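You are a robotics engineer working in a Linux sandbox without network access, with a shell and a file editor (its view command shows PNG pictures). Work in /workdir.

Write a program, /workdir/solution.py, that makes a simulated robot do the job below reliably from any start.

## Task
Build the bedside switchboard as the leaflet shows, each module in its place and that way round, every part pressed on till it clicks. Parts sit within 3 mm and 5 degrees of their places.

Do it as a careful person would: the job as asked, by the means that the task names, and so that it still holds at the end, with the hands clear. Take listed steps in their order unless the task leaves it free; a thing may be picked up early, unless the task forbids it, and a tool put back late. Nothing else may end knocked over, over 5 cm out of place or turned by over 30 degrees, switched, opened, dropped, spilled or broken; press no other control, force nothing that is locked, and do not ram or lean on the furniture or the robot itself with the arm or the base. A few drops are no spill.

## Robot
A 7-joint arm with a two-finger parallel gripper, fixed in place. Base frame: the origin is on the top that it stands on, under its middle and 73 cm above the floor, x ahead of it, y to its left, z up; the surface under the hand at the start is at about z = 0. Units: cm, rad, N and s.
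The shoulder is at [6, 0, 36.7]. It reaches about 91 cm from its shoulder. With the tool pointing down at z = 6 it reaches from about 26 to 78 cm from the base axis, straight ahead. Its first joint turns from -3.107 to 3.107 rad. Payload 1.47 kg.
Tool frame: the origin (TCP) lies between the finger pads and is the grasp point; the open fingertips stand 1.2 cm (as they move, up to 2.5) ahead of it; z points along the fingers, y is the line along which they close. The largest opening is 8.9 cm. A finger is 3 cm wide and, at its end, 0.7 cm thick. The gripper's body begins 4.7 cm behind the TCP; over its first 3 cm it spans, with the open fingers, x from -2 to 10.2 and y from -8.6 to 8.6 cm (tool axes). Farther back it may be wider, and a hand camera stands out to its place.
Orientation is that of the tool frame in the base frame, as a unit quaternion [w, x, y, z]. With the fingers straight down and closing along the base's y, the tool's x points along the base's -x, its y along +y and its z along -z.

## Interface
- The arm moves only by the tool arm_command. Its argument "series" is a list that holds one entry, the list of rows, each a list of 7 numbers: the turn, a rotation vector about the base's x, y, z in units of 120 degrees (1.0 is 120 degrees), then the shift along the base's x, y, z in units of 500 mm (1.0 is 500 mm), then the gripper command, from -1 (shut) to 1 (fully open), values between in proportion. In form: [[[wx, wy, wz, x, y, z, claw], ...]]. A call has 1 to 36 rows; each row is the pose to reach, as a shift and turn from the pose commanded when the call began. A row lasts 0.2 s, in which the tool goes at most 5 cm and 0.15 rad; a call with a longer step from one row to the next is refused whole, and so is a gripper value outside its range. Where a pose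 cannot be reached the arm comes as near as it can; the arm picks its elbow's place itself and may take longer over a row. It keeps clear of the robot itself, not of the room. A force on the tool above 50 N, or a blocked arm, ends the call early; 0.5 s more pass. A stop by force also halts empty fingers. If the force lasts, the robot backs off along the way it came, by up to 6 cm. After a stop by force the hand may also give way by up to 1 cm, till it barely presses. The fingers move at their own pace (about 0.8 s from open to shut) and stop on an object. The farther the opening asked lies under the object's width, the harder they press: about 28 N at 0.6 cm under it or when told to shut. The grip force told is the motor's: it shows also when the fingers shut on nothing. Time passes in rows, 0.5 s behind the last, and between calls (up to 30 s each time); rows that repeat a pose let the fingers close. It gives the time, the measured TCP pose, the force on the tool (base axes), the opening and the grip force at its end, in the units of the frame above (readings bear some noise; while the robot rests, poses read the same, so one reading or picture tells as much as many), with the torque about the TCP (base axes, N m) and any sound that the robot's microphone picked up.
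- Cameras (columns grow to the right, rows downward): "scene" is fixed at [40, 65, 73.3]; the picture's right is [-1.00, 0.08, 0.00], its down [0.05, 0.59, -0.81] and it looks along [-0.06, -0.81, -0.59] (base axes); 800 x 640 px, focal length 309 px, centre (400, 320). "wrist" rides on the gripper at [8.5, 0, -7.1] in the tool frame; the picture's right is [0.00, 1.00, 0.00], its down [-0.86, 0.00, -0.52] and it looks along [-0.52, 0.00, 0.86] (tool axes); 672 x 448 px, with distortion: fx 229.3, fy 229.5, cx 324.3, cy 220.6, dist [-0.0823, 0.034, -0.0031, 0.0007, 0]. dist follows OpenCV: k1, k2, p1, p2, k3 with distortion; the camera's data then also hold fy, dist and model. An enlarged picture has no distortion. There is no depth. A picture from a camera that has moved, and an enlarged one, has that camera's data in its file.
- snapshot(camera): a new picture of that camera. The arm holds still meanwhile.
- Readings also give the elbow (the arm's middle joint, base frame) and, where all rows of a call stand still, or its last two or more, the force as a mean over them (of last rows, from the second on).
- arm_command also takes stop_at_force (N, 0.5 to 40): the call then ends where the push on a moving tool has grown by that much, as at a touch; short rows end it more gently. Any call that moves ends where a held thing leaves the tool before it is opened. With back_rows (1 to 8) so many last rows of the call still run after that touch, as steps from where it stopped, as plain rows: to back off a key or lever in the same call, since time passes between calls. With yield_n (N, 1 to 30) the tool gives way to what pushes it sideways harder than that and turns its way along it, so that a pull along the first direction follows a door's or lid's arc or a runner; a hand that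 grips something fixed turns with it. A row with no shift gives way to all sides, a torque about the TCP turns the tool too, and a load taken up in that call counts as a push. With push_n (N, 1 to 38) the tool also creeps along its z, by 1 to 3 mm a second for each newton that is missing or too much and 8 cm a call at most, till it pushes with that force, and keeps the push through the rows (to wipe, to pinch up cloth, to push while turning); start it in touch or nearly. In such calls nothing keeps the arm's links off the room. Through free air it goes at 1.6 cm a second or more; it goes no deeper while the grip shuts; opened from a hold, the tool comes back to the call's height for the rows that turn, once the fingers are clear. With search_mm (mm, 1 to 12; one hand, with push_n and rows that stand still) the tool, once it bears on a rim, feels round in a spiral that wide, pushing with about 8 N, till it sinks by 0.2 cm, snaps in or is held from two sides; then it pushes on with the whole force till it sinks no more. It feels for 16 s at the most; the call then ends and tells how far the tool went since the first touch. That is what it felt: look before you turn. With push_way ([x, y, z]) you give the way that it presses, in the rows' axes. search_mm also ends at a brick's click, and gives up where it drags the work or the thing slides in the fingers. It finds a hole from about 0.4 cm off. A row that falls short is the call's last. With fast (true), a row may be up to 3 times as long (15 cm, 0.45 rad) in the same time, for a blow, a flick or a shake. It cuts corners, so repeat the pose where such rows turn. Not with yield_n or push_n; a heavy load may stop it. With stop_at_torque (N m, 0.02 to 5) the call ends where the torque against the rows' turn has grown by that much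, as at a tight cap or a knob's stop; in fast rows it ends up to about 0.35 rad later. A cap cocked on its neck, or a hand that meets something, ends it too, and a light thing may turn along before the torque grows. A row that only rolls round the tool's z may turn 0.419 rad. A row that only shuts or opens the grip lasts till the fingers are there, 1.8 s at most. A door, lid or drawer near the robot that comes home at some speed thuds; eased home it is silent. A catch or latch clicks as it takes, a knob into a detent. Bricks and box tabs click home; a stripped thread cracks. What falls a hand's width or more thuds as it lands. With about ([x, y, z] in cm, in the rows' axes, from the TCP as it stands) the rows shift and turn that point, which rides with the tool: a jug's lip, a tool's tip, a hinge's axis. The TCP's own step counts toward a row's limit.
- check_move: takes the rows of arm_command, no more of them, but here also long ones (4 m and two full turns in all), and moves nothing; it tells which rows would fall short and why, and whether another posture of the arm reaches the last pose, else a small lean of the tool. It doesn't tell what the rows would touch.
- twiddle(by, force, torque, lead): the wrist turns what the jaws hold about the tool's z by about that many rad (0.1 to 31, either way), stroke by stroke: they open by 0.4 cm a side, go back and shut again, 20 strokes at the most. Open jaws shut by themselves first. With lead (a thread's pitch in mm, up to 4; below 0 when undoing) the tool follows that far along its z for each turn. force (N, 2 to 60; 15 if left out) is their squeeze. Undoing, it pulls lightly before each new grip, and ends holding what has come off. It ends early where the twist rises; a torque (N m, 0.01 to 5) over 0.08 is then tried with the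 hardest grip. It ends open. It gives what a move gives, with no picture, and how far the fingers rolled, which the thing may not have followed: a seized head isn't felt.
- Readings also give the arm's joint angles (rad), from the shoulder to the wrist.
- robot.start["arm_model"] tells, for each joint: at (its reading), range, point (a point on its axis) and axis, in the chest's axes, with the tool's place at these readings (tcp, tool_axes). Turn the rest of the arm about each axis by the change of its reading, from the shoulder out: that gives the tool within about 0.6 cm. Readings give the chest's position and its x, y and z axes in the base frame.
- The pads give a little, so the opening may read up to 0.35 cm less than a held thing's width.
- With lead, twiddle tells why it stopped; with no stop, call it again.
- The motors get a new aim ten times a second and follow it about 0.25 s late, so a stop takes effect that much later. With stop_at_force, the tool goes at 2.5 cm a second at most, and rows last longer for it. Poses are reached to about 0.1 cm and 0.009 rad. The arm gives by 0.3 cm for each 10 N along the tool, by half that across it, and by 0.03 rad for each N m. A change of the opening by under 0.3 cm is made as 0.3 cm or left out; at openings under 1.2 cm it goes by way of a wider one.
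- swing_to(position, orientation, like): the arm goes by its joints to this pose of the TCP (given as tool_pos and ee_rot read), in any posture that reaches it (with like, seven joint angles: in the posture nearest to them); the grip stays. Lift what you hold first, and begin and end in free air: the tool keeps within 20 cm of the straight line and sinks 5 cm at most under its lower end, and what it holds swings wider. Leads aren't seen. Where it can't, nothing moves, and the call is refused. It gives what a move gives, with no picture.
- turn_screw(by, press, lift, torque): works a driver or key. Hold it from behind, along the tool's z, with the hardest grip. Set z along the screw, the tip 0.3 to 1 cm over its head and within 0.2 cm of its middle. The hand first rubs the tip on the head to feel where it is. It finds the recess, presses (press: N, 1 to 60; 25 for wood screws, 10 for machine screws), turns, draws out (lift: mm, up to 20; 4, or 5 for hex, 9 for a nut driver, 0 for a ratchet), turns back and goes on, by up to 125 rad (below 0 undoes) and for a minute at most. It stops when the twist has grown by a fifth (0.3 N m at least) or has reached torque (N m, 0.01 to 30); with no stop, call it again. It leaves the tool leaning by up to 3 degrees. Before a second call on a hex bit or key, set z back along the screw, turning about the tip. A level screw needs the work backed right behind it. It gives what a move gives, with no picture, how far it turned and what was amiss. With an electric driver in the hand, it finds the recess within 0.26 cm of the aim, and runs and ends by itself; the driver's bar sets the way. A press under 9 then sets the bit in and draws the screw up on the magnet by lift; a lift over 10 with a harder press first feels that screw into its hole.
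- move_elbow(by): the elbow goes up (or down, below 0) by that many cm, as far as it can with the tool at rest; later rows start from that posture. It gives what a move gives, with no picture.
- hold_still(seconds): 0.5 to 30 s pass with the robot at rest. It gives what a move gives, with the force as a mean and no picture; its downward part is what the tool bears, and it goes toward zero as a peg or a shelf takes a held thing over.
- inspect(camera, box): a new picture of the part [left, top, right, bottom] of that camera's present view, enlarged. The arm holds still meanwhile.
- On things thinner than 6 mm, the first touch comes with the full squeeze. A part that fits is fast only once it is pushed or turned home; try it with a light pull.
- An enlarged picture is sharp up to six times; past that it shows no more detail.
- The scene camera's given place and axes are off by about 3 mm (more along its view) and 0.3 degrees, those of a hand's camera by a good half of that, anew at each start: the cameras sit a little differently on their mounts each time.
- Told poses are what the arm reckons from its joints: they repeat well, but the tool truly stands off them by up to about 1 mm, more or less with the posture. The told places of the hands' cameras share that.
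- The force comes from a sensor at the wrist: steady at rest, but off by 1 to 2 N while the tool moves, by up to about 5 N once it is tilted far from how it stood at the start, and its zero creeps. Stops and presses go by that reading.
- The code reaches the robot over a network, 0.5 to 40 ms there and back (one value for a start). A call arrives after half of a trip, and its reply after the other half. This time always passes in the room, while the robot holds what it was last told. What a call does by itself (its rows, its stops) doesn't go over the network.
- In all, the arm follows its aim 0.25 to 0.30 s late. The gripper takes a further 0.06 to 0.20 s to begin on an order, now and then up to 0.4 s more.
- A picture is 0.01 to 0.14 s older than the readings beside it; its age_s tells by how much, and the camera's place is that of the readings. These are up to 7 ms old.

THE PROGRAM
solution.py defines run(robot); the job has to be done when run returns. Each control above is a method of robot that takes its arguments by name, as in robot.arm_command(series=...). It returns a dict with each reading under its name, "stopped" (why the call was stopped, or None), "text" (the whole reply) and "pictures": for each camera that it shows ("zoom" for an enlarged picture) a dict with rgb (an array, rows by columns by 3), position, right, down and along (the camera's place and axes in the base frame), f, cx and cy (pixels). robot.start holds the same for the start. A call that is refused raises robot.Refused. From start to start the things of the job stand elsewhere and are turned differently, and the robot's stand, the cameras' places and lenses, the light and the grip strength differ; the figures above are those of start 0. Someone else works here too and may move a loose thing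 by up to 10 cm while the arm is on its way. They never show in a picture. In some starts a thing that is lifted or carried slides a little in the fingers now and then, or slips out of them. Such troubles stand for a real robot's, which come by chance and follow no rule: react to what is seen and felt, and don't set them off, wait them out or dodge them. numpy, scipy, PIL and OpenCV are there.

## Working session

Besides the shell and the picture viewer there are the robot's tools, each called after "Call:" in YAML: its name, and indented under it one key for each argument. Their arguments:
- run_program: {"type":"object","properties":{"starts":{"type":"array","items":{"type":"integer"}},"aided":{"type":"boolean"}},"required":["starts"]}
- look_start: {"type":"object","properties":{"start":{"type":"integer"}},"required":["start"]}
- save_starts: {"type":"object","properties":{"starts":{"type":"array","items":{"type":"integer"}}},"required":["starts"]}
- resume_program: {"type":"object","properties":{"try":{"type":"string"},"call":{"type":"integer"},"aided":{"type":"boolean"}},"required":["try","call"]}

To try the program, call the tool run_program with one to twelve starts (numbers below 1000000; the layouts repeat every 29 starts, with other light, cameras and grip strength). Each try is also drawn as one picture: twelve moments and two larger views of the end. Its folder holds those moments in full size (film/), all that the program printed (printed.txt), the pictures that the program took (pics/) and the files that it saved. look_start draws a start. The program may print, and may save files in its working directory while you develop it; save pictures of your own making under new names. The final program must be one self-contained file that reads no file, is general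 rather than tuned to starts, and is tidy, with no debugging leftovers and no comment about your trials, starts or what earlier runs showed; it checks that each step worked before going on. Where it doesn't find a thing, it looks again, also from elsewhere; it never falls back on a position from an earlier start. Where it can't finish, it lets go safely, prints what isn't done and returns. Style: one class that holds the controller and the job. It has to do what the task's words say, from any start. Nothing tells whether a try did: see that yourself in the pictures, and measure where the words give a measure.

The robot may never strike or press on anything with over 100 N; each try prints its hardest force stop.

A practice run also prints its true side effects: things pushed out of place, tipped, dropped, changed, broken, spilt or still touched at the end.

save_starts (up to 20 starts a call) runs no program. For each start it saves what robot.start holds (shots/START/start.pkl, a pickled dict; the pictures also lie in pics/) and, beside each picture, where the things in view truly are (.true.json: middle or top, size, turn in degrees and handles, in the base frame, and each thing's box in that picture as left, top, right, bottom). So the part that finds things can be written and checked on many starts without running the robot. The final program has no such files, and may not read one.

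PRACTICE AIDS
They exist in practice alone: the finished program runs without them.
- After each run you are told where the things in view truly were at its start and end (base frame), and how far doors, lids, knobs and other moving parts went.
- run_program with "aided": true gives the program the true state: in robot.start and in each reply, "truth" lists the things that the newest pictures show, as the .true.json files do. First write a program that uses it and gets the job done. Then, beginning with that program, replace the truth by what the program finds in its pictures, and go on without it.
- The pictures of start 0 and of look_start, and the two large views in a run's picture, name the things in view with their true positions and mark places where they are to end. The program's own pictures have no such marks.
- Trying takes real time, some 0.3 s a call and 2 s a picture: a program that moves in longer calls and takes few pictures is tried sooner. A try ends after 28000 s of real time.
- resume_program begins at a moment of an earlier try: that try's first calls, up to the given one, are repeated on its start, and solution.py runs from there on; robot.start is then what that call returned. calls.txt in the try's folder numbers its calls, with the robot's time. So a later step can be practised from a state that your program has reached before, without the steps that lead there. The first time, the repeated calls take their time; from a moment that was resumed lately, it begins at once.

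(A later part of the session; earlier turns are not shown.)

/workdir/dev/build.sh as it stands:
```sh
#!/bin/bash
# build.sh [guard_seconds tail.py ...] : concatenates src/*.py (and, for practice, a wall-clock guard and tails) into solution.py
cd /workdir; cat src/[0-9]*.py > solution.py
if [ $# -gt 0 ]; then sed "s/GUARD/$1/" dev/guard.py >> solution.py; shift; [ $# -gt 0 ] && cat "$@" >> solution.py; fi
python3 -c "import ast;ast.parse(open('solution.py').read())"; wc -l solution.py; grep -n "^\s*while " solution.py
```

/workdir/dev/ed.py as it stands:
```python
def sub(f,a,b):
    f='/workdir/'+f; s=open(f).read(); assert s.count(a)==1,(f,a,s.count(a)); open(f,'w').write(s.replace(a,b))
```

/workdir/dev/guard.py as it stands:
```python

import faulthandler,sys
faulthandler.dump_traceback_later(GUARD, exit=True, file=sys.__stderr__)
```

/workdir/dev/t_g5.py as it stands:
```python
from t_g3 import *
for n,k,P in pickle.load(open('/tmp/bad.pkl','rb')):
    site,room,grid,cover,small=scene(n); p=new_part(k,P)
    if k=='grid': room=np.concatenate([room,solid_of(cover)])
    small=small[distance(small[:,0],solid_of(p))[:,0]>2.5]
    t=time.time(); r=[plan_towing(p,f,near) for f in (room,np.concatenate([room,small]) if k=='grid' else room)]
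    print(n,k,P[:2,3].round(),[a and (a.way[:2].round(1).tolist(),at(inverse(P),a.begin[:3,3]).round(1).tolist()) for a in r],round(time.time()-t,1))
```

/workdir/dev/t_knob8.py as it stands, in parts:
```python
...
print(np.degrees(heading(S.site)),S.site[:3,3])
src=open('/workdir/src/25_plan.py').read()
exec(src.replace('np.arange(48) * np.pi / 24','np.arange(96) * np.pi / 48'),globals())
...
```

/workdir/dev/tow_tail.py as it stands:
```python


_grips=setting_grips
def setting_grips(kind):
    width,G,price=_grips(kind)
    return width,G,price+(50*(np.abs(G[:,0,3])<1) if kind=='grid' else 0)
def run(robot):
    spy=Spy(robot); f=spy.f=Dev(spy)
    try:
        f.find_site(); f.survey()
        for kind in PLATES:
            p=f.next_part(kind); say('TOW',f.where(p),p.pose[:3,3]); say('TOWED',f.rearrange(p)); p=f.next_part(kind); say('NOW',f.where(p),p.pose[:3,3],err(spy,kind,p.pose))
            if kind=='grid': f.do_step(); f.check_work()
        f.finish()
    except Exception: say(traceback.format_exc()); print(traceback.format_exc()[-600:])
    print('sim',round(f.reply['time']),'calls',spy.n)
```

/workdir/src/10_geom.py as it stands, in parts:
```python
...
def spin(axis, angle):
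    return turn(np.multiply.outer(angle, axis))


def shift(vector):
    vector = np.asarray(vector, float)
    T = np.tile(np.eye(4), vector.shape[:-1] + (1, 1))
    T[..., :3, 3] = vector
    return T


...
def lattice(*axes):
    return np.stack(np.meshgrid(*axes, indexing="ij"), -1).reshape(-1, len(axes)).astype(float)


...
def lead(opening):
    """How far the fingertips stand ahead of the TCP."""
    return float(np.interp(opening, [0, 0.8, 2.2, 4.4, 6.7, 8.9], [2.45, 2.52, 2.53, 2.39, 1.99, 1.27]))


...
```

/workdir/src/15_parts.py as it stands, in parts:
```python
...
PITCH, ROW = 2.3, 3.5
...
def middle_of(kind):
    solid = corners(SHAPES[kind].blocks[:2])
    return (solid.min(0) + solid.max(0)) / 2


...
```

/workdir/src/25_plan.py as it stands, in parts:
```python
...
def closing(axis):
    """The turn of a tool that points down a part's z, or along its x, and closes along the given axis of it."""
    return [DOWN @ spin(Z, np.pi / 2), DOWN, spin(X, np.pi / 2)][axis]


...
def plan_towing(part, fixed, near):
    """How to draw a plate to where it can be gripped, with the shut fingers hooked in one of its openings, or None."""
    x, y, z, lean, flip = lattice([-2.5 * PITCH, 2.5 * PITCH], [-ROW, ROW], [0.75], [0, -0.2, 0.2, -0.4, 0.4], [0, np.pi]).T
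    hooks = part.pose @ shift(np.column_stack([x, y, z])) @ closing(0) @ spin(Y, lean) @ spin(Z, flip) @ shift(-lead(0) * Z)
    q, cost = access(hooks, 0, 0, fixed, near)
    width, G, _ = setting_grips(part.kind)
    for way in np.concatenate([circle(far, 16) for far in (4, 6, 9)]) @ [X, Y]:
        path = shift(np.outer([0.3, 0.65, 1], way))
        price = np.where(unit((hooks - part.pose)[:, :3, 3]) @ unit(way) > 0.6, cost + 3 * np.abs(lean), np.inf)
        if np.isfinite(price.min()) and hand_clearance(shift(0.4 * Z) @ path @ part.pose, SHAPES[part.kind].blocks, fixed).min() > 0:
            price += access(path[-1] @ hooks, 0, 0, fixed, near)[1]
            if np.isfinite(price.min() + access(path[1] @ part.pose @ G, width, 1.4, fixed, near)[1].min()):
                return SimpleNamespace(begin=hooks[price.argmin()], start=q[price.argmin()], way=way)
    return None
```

Call:
run_program:
  starts: [142,9,15]
  aided: true

```text
start 142: the program ran to its end; ended at 206 s after 123 calls; force stops 0; side effects: none; picture: runs/032_start142/film.png
truly, at the start (base frame, cm): grid frame middle [17.3, 25.4, 2.4], turned 46.0 degrees; indicator module middle [19.1, 46.5, 1.1], turned 25.0 degrees; white switch module middle [29.2, 41.7, 2.8], turned -146.0 degrees; white switch module middle [54.5, 9.1, 2.8], turned -150.0 degrees; white switch module middle [78.6, -17.0, 1.9], turned -53.0 degrees; white switch module middle [28.2, 17.9, 2.8], turned -60.0 degrees; dimmer module middle [47.1, 17.8, 2.8], turned 140.0 degrees; fan regulator module middle [33.4, 22.8, 2.8], turned 146.0 degrees; three-pin module middle [63.1, -1.1, 3.4], turned 22.0 degrees; red switch module middle [79.4, -8.7, 2.8], turned -42.0 degrees; charger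 module middle [10.7, 41.4, 1.1], turned 119.0 degrees; blank module middle [38.3, 27.5, 2.8], turned 115.0 degrees; cover plate middle [58.0, -14.8, 2.5], turned -45.0 degrees; small knob middle [32.0, 32.0, 2.5], turned -91.0 degrees; small knob middle [38.3, -10.5, 2.5], turned 146.0 degrees; surface case middle [40.7, 6.0, 4.5], turned -45.0 degrees
truly, at the end (base frame, cm): grid frame middle [40.7, 6.1, 6.6], turned -45.0 degrees; indicator module middle [19.1, 46.5, 1.1], turned 25.0 degrees; white switch module middle [29.2, 41.7, 2.8], turned -146.0 degrees; white switch module middle [54.5, 9.1, 2.8], turned -150.0 degrees; white switch module middle [78.6, -17.0, 1.9], turned -53.0 degrees; white switch module middle [28.2, 17.9, 2.8], turned -60.0 degrees; dimmer module middle [40.8, -30.8, 2.2], turned 30.0 degrees; fan regulator module middle [33.4, 22.8, 2.8], turned 146.0 degrees; three-pin module middle [63.1, -1.1, 3.4], turned 22.0 degrees; red switch module middle [79.4, -8.7, 2.8], turned -42.0 degrees; charger module middle [10.7, 41.4, 1.1], turned 119.0 degrees; blank module middle [38.3, 27.5, 2.8], turned 114.0 degrees; cover plate middle [56.5, -11.9, 2.5], turned -43.0 degrees; small knob middle [32.0, 32.0, 2.5], turned -91.0 degrees; small knob middle [38.3, -10.5, 2.5], turned 146.0 degrees
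sim 206 calls 123

start 9: the program ran to its end; ended at 256 s after 136 calls; force stops 0; side effects: none; picture: runs/032_start9/film.png
truly, at the start (base frame, cm): grid frame middle [11.3, 31.4, 2.4], turned -28.0 degrees; indicator module middle [18.6, 43.4, 2.3], turned 140.0 degrees; white switch module middle [26.5, 43.8, 2.8], turned 160.0 degrees; white switch module middle [55.0, 13.2, 2.8], turned 174.0 degrees; white switch module middle [79.6, -15.3, 2.1], turned -45.0 degrees; white switch module middle [46.0, 19.8, 3.5], turned -45.0 degrees; dimmer module middle [35.8, 20.6, 2.8], turned 165.0 degrees; fan regulator module middle [37.5, 28.3, 3.9], turned -45.0 degrees; three-pin module middle [62.2, -1.6, 3.4], turned -59.0 degrees; red switch module middle [78.7, -2.7, 1.8], turned 63.0 degrees; charger module middle [33.2, 32.5, 3.4], turned -45.0 degrees; blank module middle [41.7, 24.0, 3.4], turned -45.0 degrees; cover plate middle [58.0, -14.8, 2.5], turned -45.0 degrees; small knob middle [16.3, 8.6, 0.9], turned 145.0 degrees; small knob middle [33.5, -5.7, 2.5], turned 3.0 degrees; surface case middle [40.7, 6.0, 4.5], turned -45.0 degrees
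truly, at the end (base frame, cm): grid frame middle [40.7, 6.0, 6.6], turned -45.0 degrees; indicator module middle [18.6, 43.4, 2.3], turned 140.0 degrees; white switch module middle [26.5, 43.8, 2.8], turned 160.0 degrees; white switch module middle [55.0, 13.2, 2.8], turned 174.0 degrees; white switch module middle [79.6, -15.3, 2.1], turned -45.0 degrees; white switch module middle [46.0, 19.8, 3.5], turned -45.0 degrees; dimmer module middle [35.8, 20.6, 2.8], turned 165.0 degrees; fan regulator module middle [37.5, 28.3, 3.9], turned -45.0 degrees; three-pin module middle [62.2, -1.6, 3.4], turned -59.0 degrees; red switch module middle [78.7, -2.7, 1.8], turned 63.0 degrees; charger module middle [33.2, 32.5, 3.4], turned -45.0 degrees; blank module middle [41.7, 24.0, 3.4], turned -45.0 degrees; cover plate middle [56.9, -12.6, 2.5], turned -44.0 degrees; small knob middle [40.4, -25.9, 0.9], turned -28.0 degrees; small knob middle [33.5, -5.7, 2.5], turned 3.0 degrees
sim 256 calls 136

start 15: the program ran to its end; ended at 322 s after 208 calls; force stops 0; side effects: none; picture: runs/032_start15/film.png
truly, at the start (base frame, cm): grid frame middle [57.5, 34.1, 2.4], turned -15.0 degrees; indicator module middle [80.0, 25.7, 2.8], turned -111.0 degrees; white switch module middle [68.6, 6.0, 2.8], turned 132.0 degrees; white switch module middle [43.0, -13.8, 2.8], turned 99.0 degrees; white switch module middle [22.0, -35.7, 1.1], turned -170.0 degrees; white switch module middle [57.3, 1.3, 2.8], turned 36.0 degrees; dimmer module middle [46.3, -8.5, 2.8], turned -59.0 degrees; fan regulator module middle [65.8, 13.2, 2.8], turned 166.0 degrees; three-pin module middle [39.2, -19.5, 3.4], turned -135.0 degrees; red switch module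 middle [30.5, -33.3, 2.8], turned 76.0 degrees; charger module middle [80.2, 9.6, 1.7], turned -60.0 degrees; blank module middle [62.9, 4.2, 3.4], turned -135.0 degrees; cover plate middle [24.0, -12.0, 2.5], turned -135.0 degrees; small knob middle [37.6, 12.4, 2.5], turned 25.0 degrees; small knob middle [31.5, 11.4, 2.5], turned -122.0 degrees; surface case middle [44.9, 5.3, 4.5], turned -135.0 degrees
truly, at the end (base frame, cm): grid frame middle [44.9, 5.3, 6.6], turned -135.0 degrees; indicator module middle [80.0, 25.7, 2.8], turned -111.0 degrees; white switch module middle [68.6, 6.0, 2.8], turned 132.0 degrees; white switch module middle [43.0, -13.8, 2.8], turned 99.0 degrees; white switch module middle [22.0, -35.7, 1.1], turned -170.0 degrees; white switch module middle [57.3, 1.3, 2.8], turned 36.0 degrees; dimmer module middle [46.4, -8.5, 2.8], turned -59.0 degrees; fan regulator module middle [65.8, 13.2, 2.8], turned 166.0 degrees; three-pin module middle [39.2, -19.5, 3.4], turned -135.0 degrees; red switch module middle [30.5, -33.3, 2.8], turned 76.0 degrees; charger module middle [80.2, 9.6, 1.7], turned -60.0 degrees; blank module middle [62.9, 4.2, 3.4], turned -135.0 degrees; cover plate middle [24.7, -11.9, 2.5], turned -135.0 degrees; small knob middle [37.6, 12.4, 2.5], turned 25.0 degrees; small knob middle [31.5, 11.4, 2.5], turned -122.0 degrees
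sim 322 calls 208
```

```bash
cd /workdir; for s in 142 9 15; do echo "=== $s"; grep -v "photo\|stock\|travel<look" runs/032_start$s/log.txt | grep -E "TOW|NOW|rake|hold|set_in|pick<do_step|HEARD|!!|seat|withdraw<pick<do" | cut -c1-190; done
```

```text
=== 142
TOW grid [-30.25  -2.82   2.22] up 1.00 m 0.80 [17.38 25.42  1.52]
41 67.2 grip<rake<rearrange  [38.5   1.93 29.64] w 0.0 F [-0.4  0.2  0.6]   
42 69.0 <genexpr><travel<rake  [ 3.67 20.72 18.35] w 0.0 F [-0.7  0.2 -0.1]   
43 70.8 <genexpr><travel<rake  [-26.91   2.95   9.68] w 0.0 F [0.2 0.  0.1]   
44 73.4 approach<rake<rearrange {'stop_at_force': 6} [-26.84   3.08   4.74] w 0.0 F [-0.2  0.   0.2]   
45 74.9 rake<rearrange {'stop_at_force': 8} [-26.2    3.64   4.81] w 0.0 F [-0.3 -0.1  0.4]   STOP stopped in row 5: the force on the tool changed by as much as was asked; the commanded pose
46 76.9 rake<rearrange {'stop_at_force': 8} [-26.1    3.74   4.76] w 0.0 F [-0.4  0.1  0.3]   
47 78.8 rake<rearrange {'stop_at_force': 8} [-24.97   4.9    4.78] w 0.0 F [-0.4  0.1  0.4]   STOP stopped in row 7: the force on the tool changed by as much as was asked; the commanded pose
48 80.8 rake<rearrange {'stop_at_force': 8} [-24.85   5.02   4.75] w 0.0 F [-0.3 -0.1  0.3]   
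49 82.5 rake<rearrange {'stop_at_force': 8} [-24.16   5.77   4.77] w 0.0 F [-0.6 -0.4  1.2]   STOP stopped in row 4: the force on the tool changed by as much as was asked; the commanded pose
50 84.5 rake<rearrange {'stop_at_force': 8} [-24.06   5.84   4.74] w 0.0 F [-0.1 -0.1  0.3]   
51 85.3 rake<rearrange {'stop_at_force': 8} [-24.07   5.84   4.68] w 0.0 F [-0.3  0.   0.5]   
52 86.7 withdraw<rake<rearrange  [-24.07   5.76   9.76] w 0.0 F [-0.2  0.1  0.4]   
TOWED True
NOW grid [-27.69  -0.06   2.17] up 1.00 m 0.80 [21.14 25.55  1.47] err [ 0.04 -0.04 -0.23] tilt 0/0 yaw 46/46.0
   seat [-0.04  0.   -0.  ] -0.0029 err [0.01 0.02 0.04] tilt 0/0 yaw -45/-45.0
78 133.4 grip<pick<do_step  [ 27.61 -20.07   6.8 ] w 6.27 F [-0.2 -0.2  0.2]   
82 140.9 approach<pick<do_step {'stop_at_force': 6} [-31.01   2.09   4.31] w 6.33 F [-0.5 -0.3  1.2]   
83 142.7 pick<do_step  [-30.99   2.28   4.51] w 4.84 F [0.6 1.3 8.6]   
84 145.2 withdraw<pick<do_step  [-35.28   6.38   8.79] w 4.84 F [ 0.1 -0.1 -0.9]   
   hold grid [-0.   -0.08 -0.06] [-0. -0.  0.] err [ 0.02 -0.   -0.21] tilt 0/0 yaw -46/-46.0
88 153.0 set_in<do_step {'stop_at_force': 4} [2.24 3.26 8.83] w 4.84 F [-0.4  0.5  0.5]   
94 163.4 push<press<press_home {'push_n': 36, 'yield_n': 2} [-0.01 -0.04  9.67] w 0.0 F [-3.7  0.1 35.6]  HEARD snap 
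   seat [ 0.   0.1 -0. ] 0.001 err [0.01 0.01 0.04] tilt 0/0 yaw -45/-45.0
TOW cover [26.96 -2.5   2.36] up 1.00 m 0.85 [ 58.01 -14.85   1.56]
102 174.7 grip<rake<rearrange  [-0.02  0.02 21.  ] w 0.0 F [-0.3  0.   0.4]   
103 176.8 <genexpr><travel<rake  [21.22  0.98  9.71] w 0.0 F [-0.2  0.1  0.1]   
104 179.4 approach<rake<rearrange {'stop_at_force': 6} [21.2   1.07  4.9 ] w 0.0 F [-0.2  0.2  0.3]   
105 181.2 rake<rearrange {'stop_at_force': 8} [19.92  1.54  4.88] w 0.0 F [-1.3  1.8  3.3]   STOP stopped in row 6: the force on the tool changed by as much as was asked; the commanded pose 
106 183.2 rake<rearrange {'stop_at_force': 8} [20.03  1.51  4.89] w 0.0 F [-0.2  0.3  2.1]   
107 184.9 rake<rearrange {'stop_at_force': 8} [18.71  2.08  4.85] w 0.0 F [-1.1  1.5  3.5]   STOP stopped in row 6: the force on the tool changed by as much as was asked; the commanded pose 
108 186.8 rake<rearrange {'stop_at_force': 8} [18.82  2.03  4.89] w 0.0 F [-0.3  0.2  3.1]   
109 188.1 rake<rearrange {'stop_at_force': 8} [18.36  2.18  4.87] w 0.0 F [-2.7  1.9  4.7]   STOP stopped in row 4: the force on the tool changed by as much as was asked; the commanded pose 
110 190.1 rake<rearrange {'stop_at_force': 8} [18.4   2.11  4.86] w 0.0 F [-1.8  0.2  3.4]   
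111 191.4 rake<rearrange {'stop_at_force': 8} [17.93  2.44  4.87] w 0.0 F [-1.3  1.8  3.8]   STOP stopped in row 3: the force on the tool changed by as much as was asked; the commanded pose 
112 193.4 rake<rearrange {'stop_at_force': 8} [17.99  2.34  4.89] w 0.0 F [-1.7  0.2  4.4]   
113 194.3 rake<rearrange {'stop_at_force': 8} [17.82  2.48  4.89] w 0.0 F [-0.4 -3.6  6.2]   
114 195.7 withdraw<rake<rearrange  [17.5   2.46  9.67] w 0.0 F [-0.1  0.1  0.1]   
TOWED True
NOW cover [23.76 -1.54  2.39] up 1.00 m 0.88 [ 56.43 -11.9    1.59] err [-0.06 -0.   -0.11] tilt 0/0 yaw -43/-43.0
=== 9
TOW grid [-38.7   -2.79   2.26] up 1.00 m 0.84 [11.35 31.39  1.56]
41 67.7 grip<rake<rearrange  [38.52  1.73 29.64] w 0.0 F [ 0.1  0.2 -0.1]   
42 70.0 <genexpr><travel<rake  [-6.97 10.25 33.52] w 0.0 F [ 0.5 -0.1  0.3]   
43 71.8 <genexpr><travel<rake  [-34.64   3.61   9.64] w 0.0 F [0.4 0.2 0. ]   
44 74.3 approach<rake<rearrange {'stop_at_force': 6} [-34.36   2.91   5.75] w 0.0 F [-0.1 -0.2  0.8]   STOP stopped in row 3: the force on the tool changed by as much as was asked; the comma
45 75.7 withdraw<rake<rearrange  [-34.69   3.87  10.78] w 0.0 F [0.1 0.4 0.2]   
TOWED True
NOW grid [-29.03  -0.54   2.17] up 1.00 m 0.79 [19.77 26.14  1.47] err [ 0.07 -0.15 -0.23] tilt 0/0 yaw -28/-28.0
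   seat [-0.02 -0.06 -0.  ] 0.0003 err [-0.04 -0.05 -0.05] tilt 0/0 yaw -45/-45.0
59 119.9 grip<rake<rearrange  [ 0.03 -0.01 20.96] w 0.0 F [ 0.  -0.3 -0.6]   
60 121.3 <genexpr><travel<rake  [-18.88 -12.26   8.07] w 0.0 F [ 0.1  0.2 -0.3]   
61 123.9 approach<rake<rearrange {'stop_at_force': 6} [-20.99 -14.29   4.06] w 0.0 F [-0.2  0.1 -0.4]   
62 126.6 rake<rearrange<<genexpr> {'stop_at_force': 8} [-17.94 -14.21   4.21] w 0.0 F [-1.1  1.9  2.6]   STOP stopped in row 11: the force on the tool changed by as much as was asked; the co
63 128.6 rake<rearrange<<genexpr> {'stop_at_force': 8} [-17.75 -14.25   4.05] w 0.0 F [ 0.1  0.1 -0.1]   
64 130.1 rake<rearrange<<genexpr> {'stop_at_force': 8} [-16.93 -14.24   4.04] w 0.0 F [ 0.2  0.1 -0.1]   STOP stopped in row 5: the force on the tool changed by as much as was asked; the com
65 132.1 rake<rearrange<<genexpr> {'stop_at_force': 8} [-16.76 -14.28   4.11] w 0.0 F [-1.1  0.4  1.7]   
66 133.3 rake<rearrange<<genexpr> {'stop_at_force': 8} [-16.56 -14.29   4.09] w 0.0 F [ 0.  -0.1  0.2]   STOP stopped in row 3: the force on the tool changed by as much as was asked; the com
67 135.3 rake<rearrange<<genexpr> {'stop_at_force': 8} [-16.38 -14.2    4.05] w 0.0 F [ 0.1 -0.1 -0.4]   
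68 136.8 rake<rearrange<<genexpr> {'stop_at_force': 8} [-15.63 -14.28   4.13] w 0.0 F [-0.9  0.2  1.1]   STOP stopped in row 5: the force on the tool changed by as much as was asked; the com
69 138.7 rake<rearrange<<genexpr> {'stop_at_force': 8} [-15.48 -14.3    4.04] w 0.0 F [ 0.1  0.2 -0.2]   
70 140.3 rake<rearrange<<genexpr> {'stop_at_force': 8} [-14.69 -14.39   4.17] w 0.0 F [-1.5  1.4  2.8]   STOP stopped in row 5: the force on the tool changed by as much as was asked; the com
71 142.3 rake<rearrange<<genexpr> {'stop_at_force': 8} [-14.51 -14.31   4.03] w 0.0 F [0.  0.2 0. ]   
72 143.3 rake<rearrange<<genexpr> {'stop_at_force': 8} [-14.02 -14.3    4.15] w 0.0 F [-0.6  1.3  3.5]   
73 144.7 withdraw<rake<rearrange  [-11.83 -12.2    8.23] w 0.0 F [ 0.   0.3 -0.7]   
94 188.1 grip<pick<do_step  [ 21.72 -20.4    7.61] w 6.24 F [ 0.   0.4 -0.5]   
98 195.5 approach<pick<do_step {'stop_at_force': 6} [-27.87   3.16   4.34] w 6.19 F [ 1.1 -0.5  0.4]   
99 197.4 pick<do_step  [-28.     3.19   4.33] w 4.84 F [-1.1  0.2  2.7]   
100 199.9 withdraw<pick<do_step  [-33.68   4.71   8.8 ] w 4.84 F [ 0.1 -0.2 -1.6]   
   hold grid [ 0.06 -0.12 -0.14] [ 0.  0. -0.] err [ 0.01 -0.02 -0.15] tilt 0/0 yaw -45/-45.0
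104 207.3 set_in<do_step {'stop_at_force': 4} [2.37 3.15 8.91] w 4.84 F [ 0.1  0.1 -1.5]   STOP stopped in row 12: the force on the tool changed by as much as was asked; the commanded pose n
110 218.8 push<press<press_home {'push_n': 36, 'yield_n': 2} [ 0.01 -0.03  9.71] w 0.0 F [-2.3  0.  35.6]  HEARD snap 
   seat [-0.02  0.02 -0.  ] -0.002 err [-0.05 -0.03 -0.05] tilt 0/0 yaw -45/-45.0
TOW cover [27.01 -2.53  2.39] up 1.00 m 0.88 [ 57.98 -14.9    1.59]
118 230.3 grip<rake<rearrange  [ 0.03 -0.03 21.03] w 0.0 F [-0.1  0.3 -0.5]   
119 232.4 <genexpr><travel<rake  [21.25  1.02  9.75] w 0.0 F [0.  0.4 0.1]   
120 235.0 approach<rake<rearrange {'stop_at_force': 6} [21.27  0.93  4.91] w 0.0 F [-0.8  0.3  2.6]   
121 237.0 rake<rearrange {'stop_at_force': 8} [19.68  1.68  4.89] w 0.0 F [0.1 1.2 1.7]   STOP stopped in row 7: the force on the tool changed by as much as was asked; the commanded pose now
122 239.0 rake<rearrange {'stop_at_force': 8} [19.66  1.7   4.89] w 0.0 F [-0.8  0.1  2.7]   
123 240.7 rake<rearrange {'stop_at_force': 8} [18.78  2.08  4.92] w 0.0 F [-1.   1.2  2.5]   STOP stopped in row 6: the force on the tool changed by as much as was asked; the commanded pose 
124 242.9 rake<rearrange {'stop_at_force': 8} [18.71  2.03  4.93] w 0.0 F [0.  0.1 0.1]   STOP stopped in row 7: the force on the tool changed by as much as was asked; the commanded pose now
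125 244.4 withdraw<rake<rearrange  [18.71  2.02 10.04] w 0.0 F [ 0.2  0.2 -0.5]   
TOWED True
NOW cover [24.66 -1.81  2.31] up 1.00 m 0.89 [ 56.83 -12.72   1.51] err [-0.07 -0.12 -0.19] tilt 0/0 yaw -44/-44.0
=== 15
TOW grid [-29.29 -11.6    2.52] up 1.00 m 0.82 [57.65 34.24  1.82]
61 97.7 grip<rake<rearrange  [ 9.07 -4.69 15.81] w 0.0 F [-0.3 -0.2  0.4]   
62 100.0 <genexpr><travel<rake  [-29.17  -4.86  10.  ] w 0.0 F [-0.1 -0.6  0.1]   
63 102.6 approach<rake<rearrange {'stop_at_force': 6} [-29.08  -4.86   5.  ] w 0.0 F [ 0.1 -0.2  0.2]   
64 105.5 rake<rearrange {'stop_at_force': 8} [-31.97  -2.05   5.08] w 0.0 F [-0.8 -0.3  0.5]   
65 106.9 withdraw<rake<rearrange  [-31.89  -2.02  10.01] w 0.0 F [-0.2  0.2  0.1]   
TOWED True
NOW grid [-30.99  -8.69   2.34] up 1.00 m 0.72 [60.91 33.36  1.64] err [ 0.11  0.06 -0.06] tilt 0/0 yaw -9/-9.0
   seat [-0.03 -0.03  0.  ] 0.0003 err [0.08 0.04 0.01] tilt 0/0 yaw -135/-135.0
119 182.1 grip<pick<do_step  [ 0.08  0.04 20.93] w 6.29 F [ 0.3  0.  -0.2]   
122 189.1 approach<pick<do_step {'stop_at_force': 6} [-32.07 -12.29   4.49] w 6.29 F [ 0.2 -0.3 -0.3]   
123 190.8 pick<do_step  [-32.09 -12.28   4.53] w 4.83 F [-1.9 -0.8  2.8]   
124 192.1 withdraw<pick<do_step  [-32.1  -12.31   9.05] w 4.83 F [ 0.2 -0.2 -1.3]   
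   hold grid [ 0.1  -0.01 -0.08] [-0.  0.  0.] err [ 0.05  0.06 -0.01] tilt 0/0 yaw -135/-135.0
128 200.1 set_in<do_step {'stop_at_force': 4} [-2.28  3.01  8.86] w 4.83 F [-0.5 -0.4 -0.3]   STOP stopped in row 12: the force on the tool changed by as much as was asked; the commanded pos
134 210.7 push<press<press_home {'push_n': 36, 'yield_n': 2} [0.07 0.04 9.79] w 0.0 F [-3.2  0.3 35.1]  HEARD snap 
   seat [-0.01 -0.01 -0.  ] 0.0015 err [0.07 0.02 0.01] tilt 0/0 yaw -135/-135.0
TOW cover [27.09 -2.37  2.38] up 1.00 m 0.70 [ 24.13 -12.03   1.58]
142 221.6 grip<rake<rearrange  [-0.02  0.01 20.95] w 0.0 F [ 0.3 -0.4  0. ]   
143 224.9 <genexpr><travel<rake  [21.32  2.6   9.58] w 0.0 F [ 0.  -0.2  0.1]   
144 227.7 approach<rake<rearrange {'stop_at_force': 6} [21.32  1.63  4.99] w 0.0 F [-0.1  0.1  1.6]   STOP stopped in row 3: the force on the tool changed by as much as was asked; the comman
145 228.9 rake<rearrange {'stop_at_force': 8} [20.92  2.13  5.01] w 0.0 F [ 0.4 -0.1  0.4]   STOP stopped in row 3: the force on the tool changed by as much as was asked; the commanded pose 
146 230.8 rake<rearrange {'stop_at_force': 8} [20.82  2.17  4.98] w 0.0 F [ 0.1 -0.5  0.7]   
147 232.0 rake<rearrange {'stop_at_force': 8} [20.59  2.27  4.99] w 0.0 F [ 0.4 -0.4  0.1]   STOP stopped in row 3: the force on the tool changed by as much as was asked; the commanded pose 
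148 234.4 rake<rearrange {'stop_at_force': 8} [20.49  2.49  4.99] w 0.0 F [ 0.1 -0.2  0.9]   STOP stopped in row 7: the force on the tool changed by as much as was asked; the commanded pose 
149 235.8 withdraw<rake<rearrange  [20.47  3.49 10.07] w 0.0 F [ 0.  -0.3  0.2]   
TOWED True
NOW cover [26.52 -2.01  2.41] up 1.00 m 0.79 [ 24.79 -11.89   1.61] err [ 0.09  0.01 -0.09] tilt 0/0 yaw -135/-135.0
```

```bash
cd /workdir/dev; python3 - <<'EOF'
from ed import sub
sub('src/25_plan.py','''    x, y, z, lean, flip = lattice([-2.5 * PITCH, 2.5 * PITCH], [-ROW, ROW], [0.75], [0, -0.2, 0.2, -0.4, 0.4], [0, np.pi]).T
    hooks = part.pose @ shift(np.column_stack([x, y, z])) @ closing(0) @ spin(Y, lean) @ spin(Z, flip) @ shift(-lead(0) * Z)
''','''    x, y, lean, flip = lattice([-2.5 * PITCH, 2.5 * PITCH], [-ROW, ROW], [0, -0.2, 0.2, -0.4, 0.4], [0, np.pi]).T
    tips = np.column_stack([x, y, 2 * middle_of(part.kind)[2] - 0.45 + 0.5 * np.abs(lean)])
    hooks = part.pose @ shift(tips) @ closing(0) @ spin(Y, lean) @ spin(Z, flip) @ shift(-lead(0) * Z)
''')
EOF
python3 t_g5.py | cut -c1-120; sed -i "/if kind=='grid': f.do_step/d" tow_tail.py; cd /workdir; dev/build.sh 900 dev/log_tail.py dev/tow_tail.py
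```

```text
1 cover [ 21. -12.] [([4.0, 0.0], [-5.8, 4.0, 3.7]), ([4.0, 0.0], [-5.8, 4.0, 3.7])] 0.2
9 grid [ 9. 22.] [([3.7, 1.5], [5.7, 4.5, 3.4]), ([3.7, 1.5], [5.7, 4.5, 3.4])] 0.2
14 cover [ 16. -16.] [([4.0, 0.0], [-5.8, 4.0, 3.7]), ([4.0, 0.0], [-5.8, 4.0, 3.7])] 0.1
14 cover [ 18. -15.] [([4.0, 0.0], [-5.8, 4.0, 3.7]), ([4.0, 0.0], [-5.8, 4.0, 3.7])] 0.1
15 cover [ 19. -14.] [([4.0, 0.0], [-5.8, 4.0, 3.7]), ([4.0, 0.0], [-5.8, 4.0, 3.7])] 0.1
15 cover [ 21. -12.] [([4.0, 0.0], [-5.8, 4.0, 3.7]), ([4.0, 0.0], [-5.8, 4.0, 3.7])] 0.1
18 cover [ 14. -18.] [([4.0, 0.0], [-5.7, 4.0, 3.7]), ([4.0, 0.0], [-5.7, 4.0, 3.7])] 0.1
23 cover [22. -3.] [([3.7, 1.5], [-5.8, 4.5, 3.6]), ([3.7, 1.5], [-5.8, 4.5, 3.6])] 0.2
26 grid [12. 24.] [([4.0, 0.0], [5.8, -3.5, 3.4]), ([4.0, 0.0], [5.8, -3.5, 3.4])] 0.1
26 grid [15. 21.] [([4.0, 0.0], [5.8, -4.0, 3.5]), ([3.7, 1.5], [5.8, -3.0, 3.5])] 0.2
26 grid [17. 21.] [([4.0, 0.0], [5.8, -3.0, 3.5]), ([1.5, 3.7], [5.8, 3.5, 3.4])] 0.2
26 grid [16. 18.] [([5.5, 2.3], [5.7, -3.0, 3.5]), ([2.3, 5.5], [5.8, -2.5, 3.4])] 0.7
2028 solution.py
```

Call:
run_program:
  starts: [142,15]
  aided: true

```text
start 142: the program ran to its end; ended at 106 s after 67 calls; force stops 0; side effects: none; picture: runs/033_start142/film.png
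truly, at the start (base frame, cm): grid frame middle [17.3, 25.4, 2.4], turned 46.0 degrees; indicator module middle [19.1, 46.5, 1.1], turned 25.0 degrees; white switch module middle [29.2, 41.7, 2.8], turned -146.0 degrees; white switch module middle [54.5, 9.1, 2.8], turned -150.0 degrees; white switch module middle [78.6, -17.0, 1.9], turned -53.0 degrees; white switch module middle [28.2, 17.9, 2.8], turned -60.0 degrees; dimmer module middle [47.1, 17.8, 2.8], turned 140.0 degrees; fan regulator module middle [33.4, 22.8, 2.8], turned 146.0 degrees; three-pin module middle [63.1, -1.1, 3.4], turned 22.0 degrees; red switch module middle [79.4, -8.7, 2.8], turned -42.0 degrees; charger module middle [10.7, 41.4, 1.1], turned 119.0 degrees; blank module middle [38.3, 27.5, 2.8], turned 115.0 degrees; cover plate middle [58.0, -14.8, 2.5], turned -45.0 degrees; small knob middle [32.0, 32.0, 2.5], turned -91.0 degrees; small knob middle [38.3, -10.5, 2.5], turned 146.0 degrees; surface case middle [40.7, 6.0, 4.5], turned -45.0 degrees
truly, at the end (base frame, cm): grid frame middle [20.8, 25.6, 2.4], turned 46.0 degrees; indicator module middle [19.1, 46.5, 1.1], turned 25.0 degrees; white switch module middle [29.2, 41.7, 2.8], turned -146.0 degrees; white switch module middle [54.5, 9.1, 2.8], turned -150.0 degrees; white switch module middle [78.6, -17.0, 1.9], turned -53.0 degrees; white switch module middle [28.2, 17.9, 2.8], turned -60.0 degrees; dimmer module middle [47.1, 17.8, 2.8], turned 140.0 degrees; fan regulator module middle [33.4, 22.8, 2.8], turned 146.0 degrees; three-pin module middle [63.1, -1.1, 3.4], turned 22.0 degrees; red switch module middle [79.4, -8.7, 2.8], turned -42.0 degrees; charger module middle [10.7, 41.4, 1.1], turned 119.0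 degrees; blank module middle [38.3, 27.5, 2.8], turned 114.0 degrees; cover plate middle [56.4, -12.0, 2.5], turned -44.0 degrees; small knob middle [32.0, 32.0, 2.5], turned -91.0 degrees; small knob middle [38.3, -10.5, 2.5], turned 146.0 degrees
sim 106 calls 67

start 15: the program ran to its end; ended at 149 s after 93 calls; force stops 0; side effects: none; picture: runs/033_start15/film.png
truly, at the start (base frame, cm): grid frame middle [57.5, 34.1, 2.4], turned -15.0 degrees; indicator module middle [80.0, 25.7, 2.8], turned -111.0 degrees; white switch module middle [68.6, 6.0, 2.8], turned 132.0 degrees; white switch module middle [43.0, -13.8, 2.8], turned 99.0 degrees; white switch module middle [22.0, -35.7, 1.1], turned -170.0 degrees; white switch module middle [57.3, 1.3, 2.8], turned 36.0 degrees; dimmer module middle [46.3, -8.5, 2.8], turned -59.0 degrees; fan regulator module middle [65.8, 13.2, 2.8], turned 166.0 degrees; three-pin module middle [39.2, -19.5, 3.4], turned -135.0 degrees; red switch module middle [30.5, -33.3, 2.8], turned 76.0 degrees; charger module middle [80.2, 9.6, 1.7], turned -60.0 degrees; blank module middle [62.9, 4.2, 3.4], turned -135.0 degrees; cover plate middle [24.0, -12.0, 2.5], turned -135.0 degrees; small knob middle [37.6, 12.4, 2.5], turned 25.0 degrees; small knob middle [31.5, 11.4, 2.5], turned -122.0 degrees; surface case middle [44.9, 5.3, 4.5], turned -135.0 degrees
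truly, at the end (base frame, cm): grid frame middle [60.9, 33.5, 2.4], turned -9.0 degrees; indicator module middle [80.0, 25.7, 2.8], turned -111.0 degrees; white switch module middle [68.6, 6.0, 2.8], turned 132.0 degrees; white switch module middle [43.0, -13.8, 2.8], turned 99.0 degrees; white switch module middle [22.0, -35.7, 1.1], turned -170.0 degrees; white switch module middle [57.3, 1.3, 2.8], turned 36.0 degrees; dimmer module middle [46.4, -8.5, 2.8], turned -59.0 degrees; fan regulator module middle [65.8, 13.2, 2.8], turned 166.0 degrees; three-pin module middle [39.2, -19.5, 3.4], turned -135.0 degrees; red switch module middle [30.5, -33.3, 2.8], turned 76.0 degrees; charger module middle [80.2, 9.6, 1.7], turned -60.0 degrees; blank module middle [62.9, 4.2, 3.4], turned -135.0 degrees; cover plate middle [27.2, -11.9, 2.5], turned -136.0 degrees; small knob middle [37.6, 12.4, 2.5], turned 25.0 degrees; small knob middle [31.5, 11.4, 2.5], turned -122.0 degrees
sim 149 calls 93
```

```bash
cd /workdir; for s in 142 15; do echo "=== $s"; grep -v "photo\|stock\|travel<look" runs/033_start$s/log.txt | grep -E "TOW|NOW|rake|!!" | cut -c1-150; done
```

```text
=== 142
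TOW grid [-30.25  -2.82   2.23] up 1.00 m 0.80 [17.39 25.44  1.53]
41 62.5 grip<rake<rearrange  [38.48  1.93 29.69] w 0.0 F [-0.5  0.1  0.6]   
42 65.1 <genexpr><travel<rake  [ 3.79 20.68 18.59] w 0.0 F [-0.2 -0.1  0.3]   
43 67.1 <genexpr><travel<rake  [-26.82   2.94   9.98] w 0.0 F [-0.3  0.1  0.2]   
44 70.5 approach<rake<rearrange {'stop_at_force': 6} [-26.93   3.03   4.88] w 0.0 F [-0.3  0.2  0.1]   
45 73.4 rake<rearrange {'stop_at_force': 8} [-24.13   5.85   4.96] w 0.0 F [-1.   0.1  0.2]   
46 74.8 withdraw<rake<rearrange  [-24.06   5.87  10.1 ] w 0.0 F [-0.3  0.1  0.3]   
TOWED True
NOW grid [-27.94  -0.18   2.18] up 1.00 m 0.79 [20.89 25.66  1.48] err [ 0.09  0.06 -0.22] tilt 0/0 yaw 46/46.0
TOW cover [26.96 -2.5   2.38] up 1.00 m 0.85 [ 58.02 -14.84   1.58]
55 87.5 <genexpr><travel<rake  [21.22  0.94 10.22] w 0.0 F [-0.6  0.   0.3]   
56 90.1 approach<rake<rearrange {'stop_at_force': 6} [21.21  1.06  5.15] w 0.0 F [-0.4  0.1  0.3]   
57 93.0 rake<rearrange {'stop_at_force': 8} [17.52  2.51  5.28] w 0.0 F [ 0.1 -0.8  1. ]   
58 94.4 withdraw<rake<rearrange  [17.44  2.51 10.35] w 0.0 F [-0.2  0.3  0.4]   
TOWED True
NOW cover [23.8  -1.64  2.44] up 1.00 m 0.88 [ 56.4  -11.99   1.64] err [-0.    0.   -0.06] tilt 0/0 yaw -44/-44.0
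=== 15
TOW grid [-29.38 -11.61   2.16] up 1.00 m 0.74 [57.66 34.32  1.46]
54 85.5 grip<rake<rearrange  [-7.14 15.88 16.  ] w 0.0 F [ 0.1 -0.5 -0.4]   
55 88.3 <genexpr><travel<rake  [-29.19  -4.74   9.8 ] w 0.0 F [ 0.3 -0.1  0. ]   
56 90.9 approach<rake<rearrange {'stop_at_force': 6} [-29.27  -4.81   4.87] w 0.0 F [ 0.3 -0.3  0.2]   
57 92.0 rake<rearrange {'stop_at_force': 8} [-29.46  -4.57   4.86] w 0.0 F [ 0.5 -1.   1.7]   STOP stopped in row 3: the force on the tool changed by 
58 94.0 rake<rearrange {'stop_at_force': 8} [-29.59  -4.49   4.87] w 0.0 F [-0.1 -0.3  1.7]   
59 95.1 rake<rearrange {'stop_at_force': 8} [-29.89  -4.28   4.86] w 0.0 F [ 0.1 -0.5  0.3]   STOP stopped in row 3: the force on the tool changed by 
60 97.8 rake<rearrange {'stop_at_force': 8} [-29.96  -4.18   4.86] w 0.0 F [ 0.8 -0.8  3.1]   
61 98.9 rake<rearrange {'stop_at_force': 8} [-30.28  -3.98   4.89] w 0.0 F [1.2 0.4 2. ]   STOP stopped in row 3: the force on the tool changed by as 
62 100.9 rake<rearrange {'stop_at_force': 8} [-30.31  -3.93   4.89] w 0.0 F [-1.  -0.6  3. ]   
63 102.1 rake<rearrange {'stop_at_force': 8} [-30.69  -3.55   4.86] w 0.0 F [-1.2 -0.7  2.5]   STOP stopped in row 3: the force on the tool changed by
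64 104.0 rake<rearrange {'stop_at_force': 8} [-30.72  -3.43   4.87] w 0.0 F [-1.9 -1.1  3.8]   
65 105.1 rake<rearrange {'stop_at_force': 8} [-31.01  -3.2    4.89] w 0.0 F [1.3 0.5 2. ]   STOP stopped in row 3: the force on the tool changed by as
66 107.1 rake<rearrange {'stop_at_force': 8} [-31.03  -3.16   4.87] w 0.0 F [-1.7 -0.8  3.5]   
67 108.2 rake<rearrange {'stop_at_force': 8} [-31.37  -2.85   4.88] w 0.0 F [0.8 0.2 1.7]   STOP stopped in row 3: the force on the tool changed by as
68 110.2 rake<rearrange {'stop_at_force': 8} [-31.43  -2.79   4.88] w 0.0 F [-1.7 -0.7  3.5]   
69 111.5 rake<rearrange {'stop_at_force': 8} [-31.82  -2.41   4.88] w 0.0 F [ 0.4 -0.7  0.9]   STOP stopped in row 3: the force on the tool changed by
70 114.2 rake<rearrange {'stop_at_force': 8} [-31.92  -2.36   4.9 ] w 0.0 F [ 0.  -0.2 -0.1]   
71 115.2 rake<rearrange {'stop_at_force': 8} [-32.18  -2.06   4.86] w 0.0 F [-1.2 -0.1  2.1]   
72 116.7 withdraw<rake<rearrange  [-32.13  -1.94   9.89] w 0.0 F [ 0.   0.1 -0.1]   
TOWED True
NOW grid [-31.18  -8.85   2.32] up 1.00 m 0.81 [60.88 33.62  1.62] err [-0.02  0.12 -0.08] tilt 0/0 yaw -9/-9.0
TOW cover [27.05 -2.31  2.35] up 1.00 m 0.79 [ 24.14 -12.03   1.55]
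81 129.9 <genexpr><travel<rake  [21.31  2.61 10.04] w 0.0 F [-0.1 -0.1  0.2]   
82 132.4 approach<rake<rearrange {'stop_at_force': 6} [21.24  1.74  5.21] w 0.0 F [ 0.  -0.4  0.2]   
83 135.3 rake<rearrange {'stop_at_force': 8} [18.44  4.49  5.25] w 0.0 F [-0.4 -0.4  0.8]   
84 136.7 withdraw<rake<rearrange  [18.38  5.49 10.2 ] w 0.0 F [-0.6 -0.1  0.5]   
TOWED True
NOW cover [24.74 -0.26  2.34] up 1.00 m 0.83 [ 27.22 -11.86   1.54] err [ 0.02  0.04 -0.16] tilt 0/0 yaw -136/-136.0
```

```bash
cd /workdir/dev; OMP_NUM_THREADS=1 timeout 200 python3 t_mock.py 0 8 9 | grep -v "^('"; cd /workdir; dev/build.sh; diff dev/final_a.py solution.py; awk 'length>135' solution.py | wc -l; cp solution.py dev/final_b.py; md5sum solution.py
```

```text
the switchboard is built
0 calls 389 sim 560 cpu 25
the switchboard is built
8 calls 344 sim 496 cpu 22
  raked
the switchboard is built
9 calls 356 sim 507 cpu 40
1942 solution.py
1053c1053
<         width, tips = 4.84, [shift([0, y, 0.5]) @ closing(0) for y in (-3.2, 3.2)]
---
>         width, tips = 4.84, [shift([x * PITCH, y * 3.2, 0.5]) @ closing(0) for x, y in ((0, -1), (0, 1), (1, -1), (1, 1), (-1, 1))]
1231a1232,1248
> def plan_towing(part, fixed, near):
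>     """How to draw a plate to where it can be gripped, with the shut fingers hooked in one of its openings, or None."""
>     x, y, lean, flip = lattice([-2.5 * PITCH, 2.5 * PITCH], [-ROW, ROW], [0, -0.2, 0.2, -0.4, 0.4], [0, np.pi]).T
>     tips = np.column_stack([x, y, 2 * middle_of(part.kind)[2] - 0.45 + 0.5 * np.abs(lean)])
>     hooks = part.pose @ shift(tips) @ closing(0) @ spin(Y, lean) @ spin(Z, flip) @ shift(-lead(0) * Z)
>     q, cost = access(hooks, 0, 0, fixed, near)
>     width, G, _ = setting_grips(part.kind)
>     for way in np.concatenate([circle(far, 16) for far in (4, 6, 9)]) @ [X, Y]:
>         path = shift(np.outer([0.3, 0.65, 1], way))
>         price = np.where(unit((hooks - part.pose)[:, :3, 3]) @ unit(way) > 0.6, cost + 3 * np.abs(lean), np.inf)
>         if np.isfinite(price.min()) and hand_clearance(shift(0.4 * Z) @ path @ part.pose, SHAPES[part.kind].blocks, fixed).min() > 0:
>             price += access(path[-1] @ hooks, 0, 0, fixed, near)[1]
>             if np.isfinite(price.min() + access(path[1] @ part.pose @ G, width, 1.4, fixed, near)[1].min()):
>                 return SimpleNamespace(begin=hooks[price.argmin()], start=q[price.argmin()], way=way)
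>     return None
> 
> 
1709,1710c1726,1728
<         """Brings a small part one move nearer to standing upright in the open; tells whether there is such a move."""
<         plan = plan_turning(part, self.site, self.in_the_way(part), self.joints)
---
>         """Brings a part one move nearer to standing upright in the open; tells whether there is such a move."""
>         fixed, plate = self.in_the_way(part), part.kind in PLATES
>         plan = None if plate else plan_turning(part, self.site, fixed, self.joints)
1715c1733
<         plan = plan_raking(part, self.site, self.in_the_way(part), self.joints)
---
>         plan = plan_towing(part, fixed, self.joints) if plate else plan_raking(part, self.site, fixed, self.joints)
1723,1724c1741,1742
<         near.sort(key=lambda other: np.linalg.norm((other.pose - part.pose)[:3, 3]))
<         if not any(self.rearrange(other) for other in [part] + near if other.kind not in PLATES):
---
>         near.sort(key=lambda other: np.linalg.norm((other.pose - part.pose)[:3, 3]) + 3 * other.moves)
>         if not (self.rearrange(part) or any(self.rearrange(other) for other in near if other.kind not in PLATES)):
1
0f0c98fdc1d7bee61a56e05a8c7f84f9  solution.py
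```

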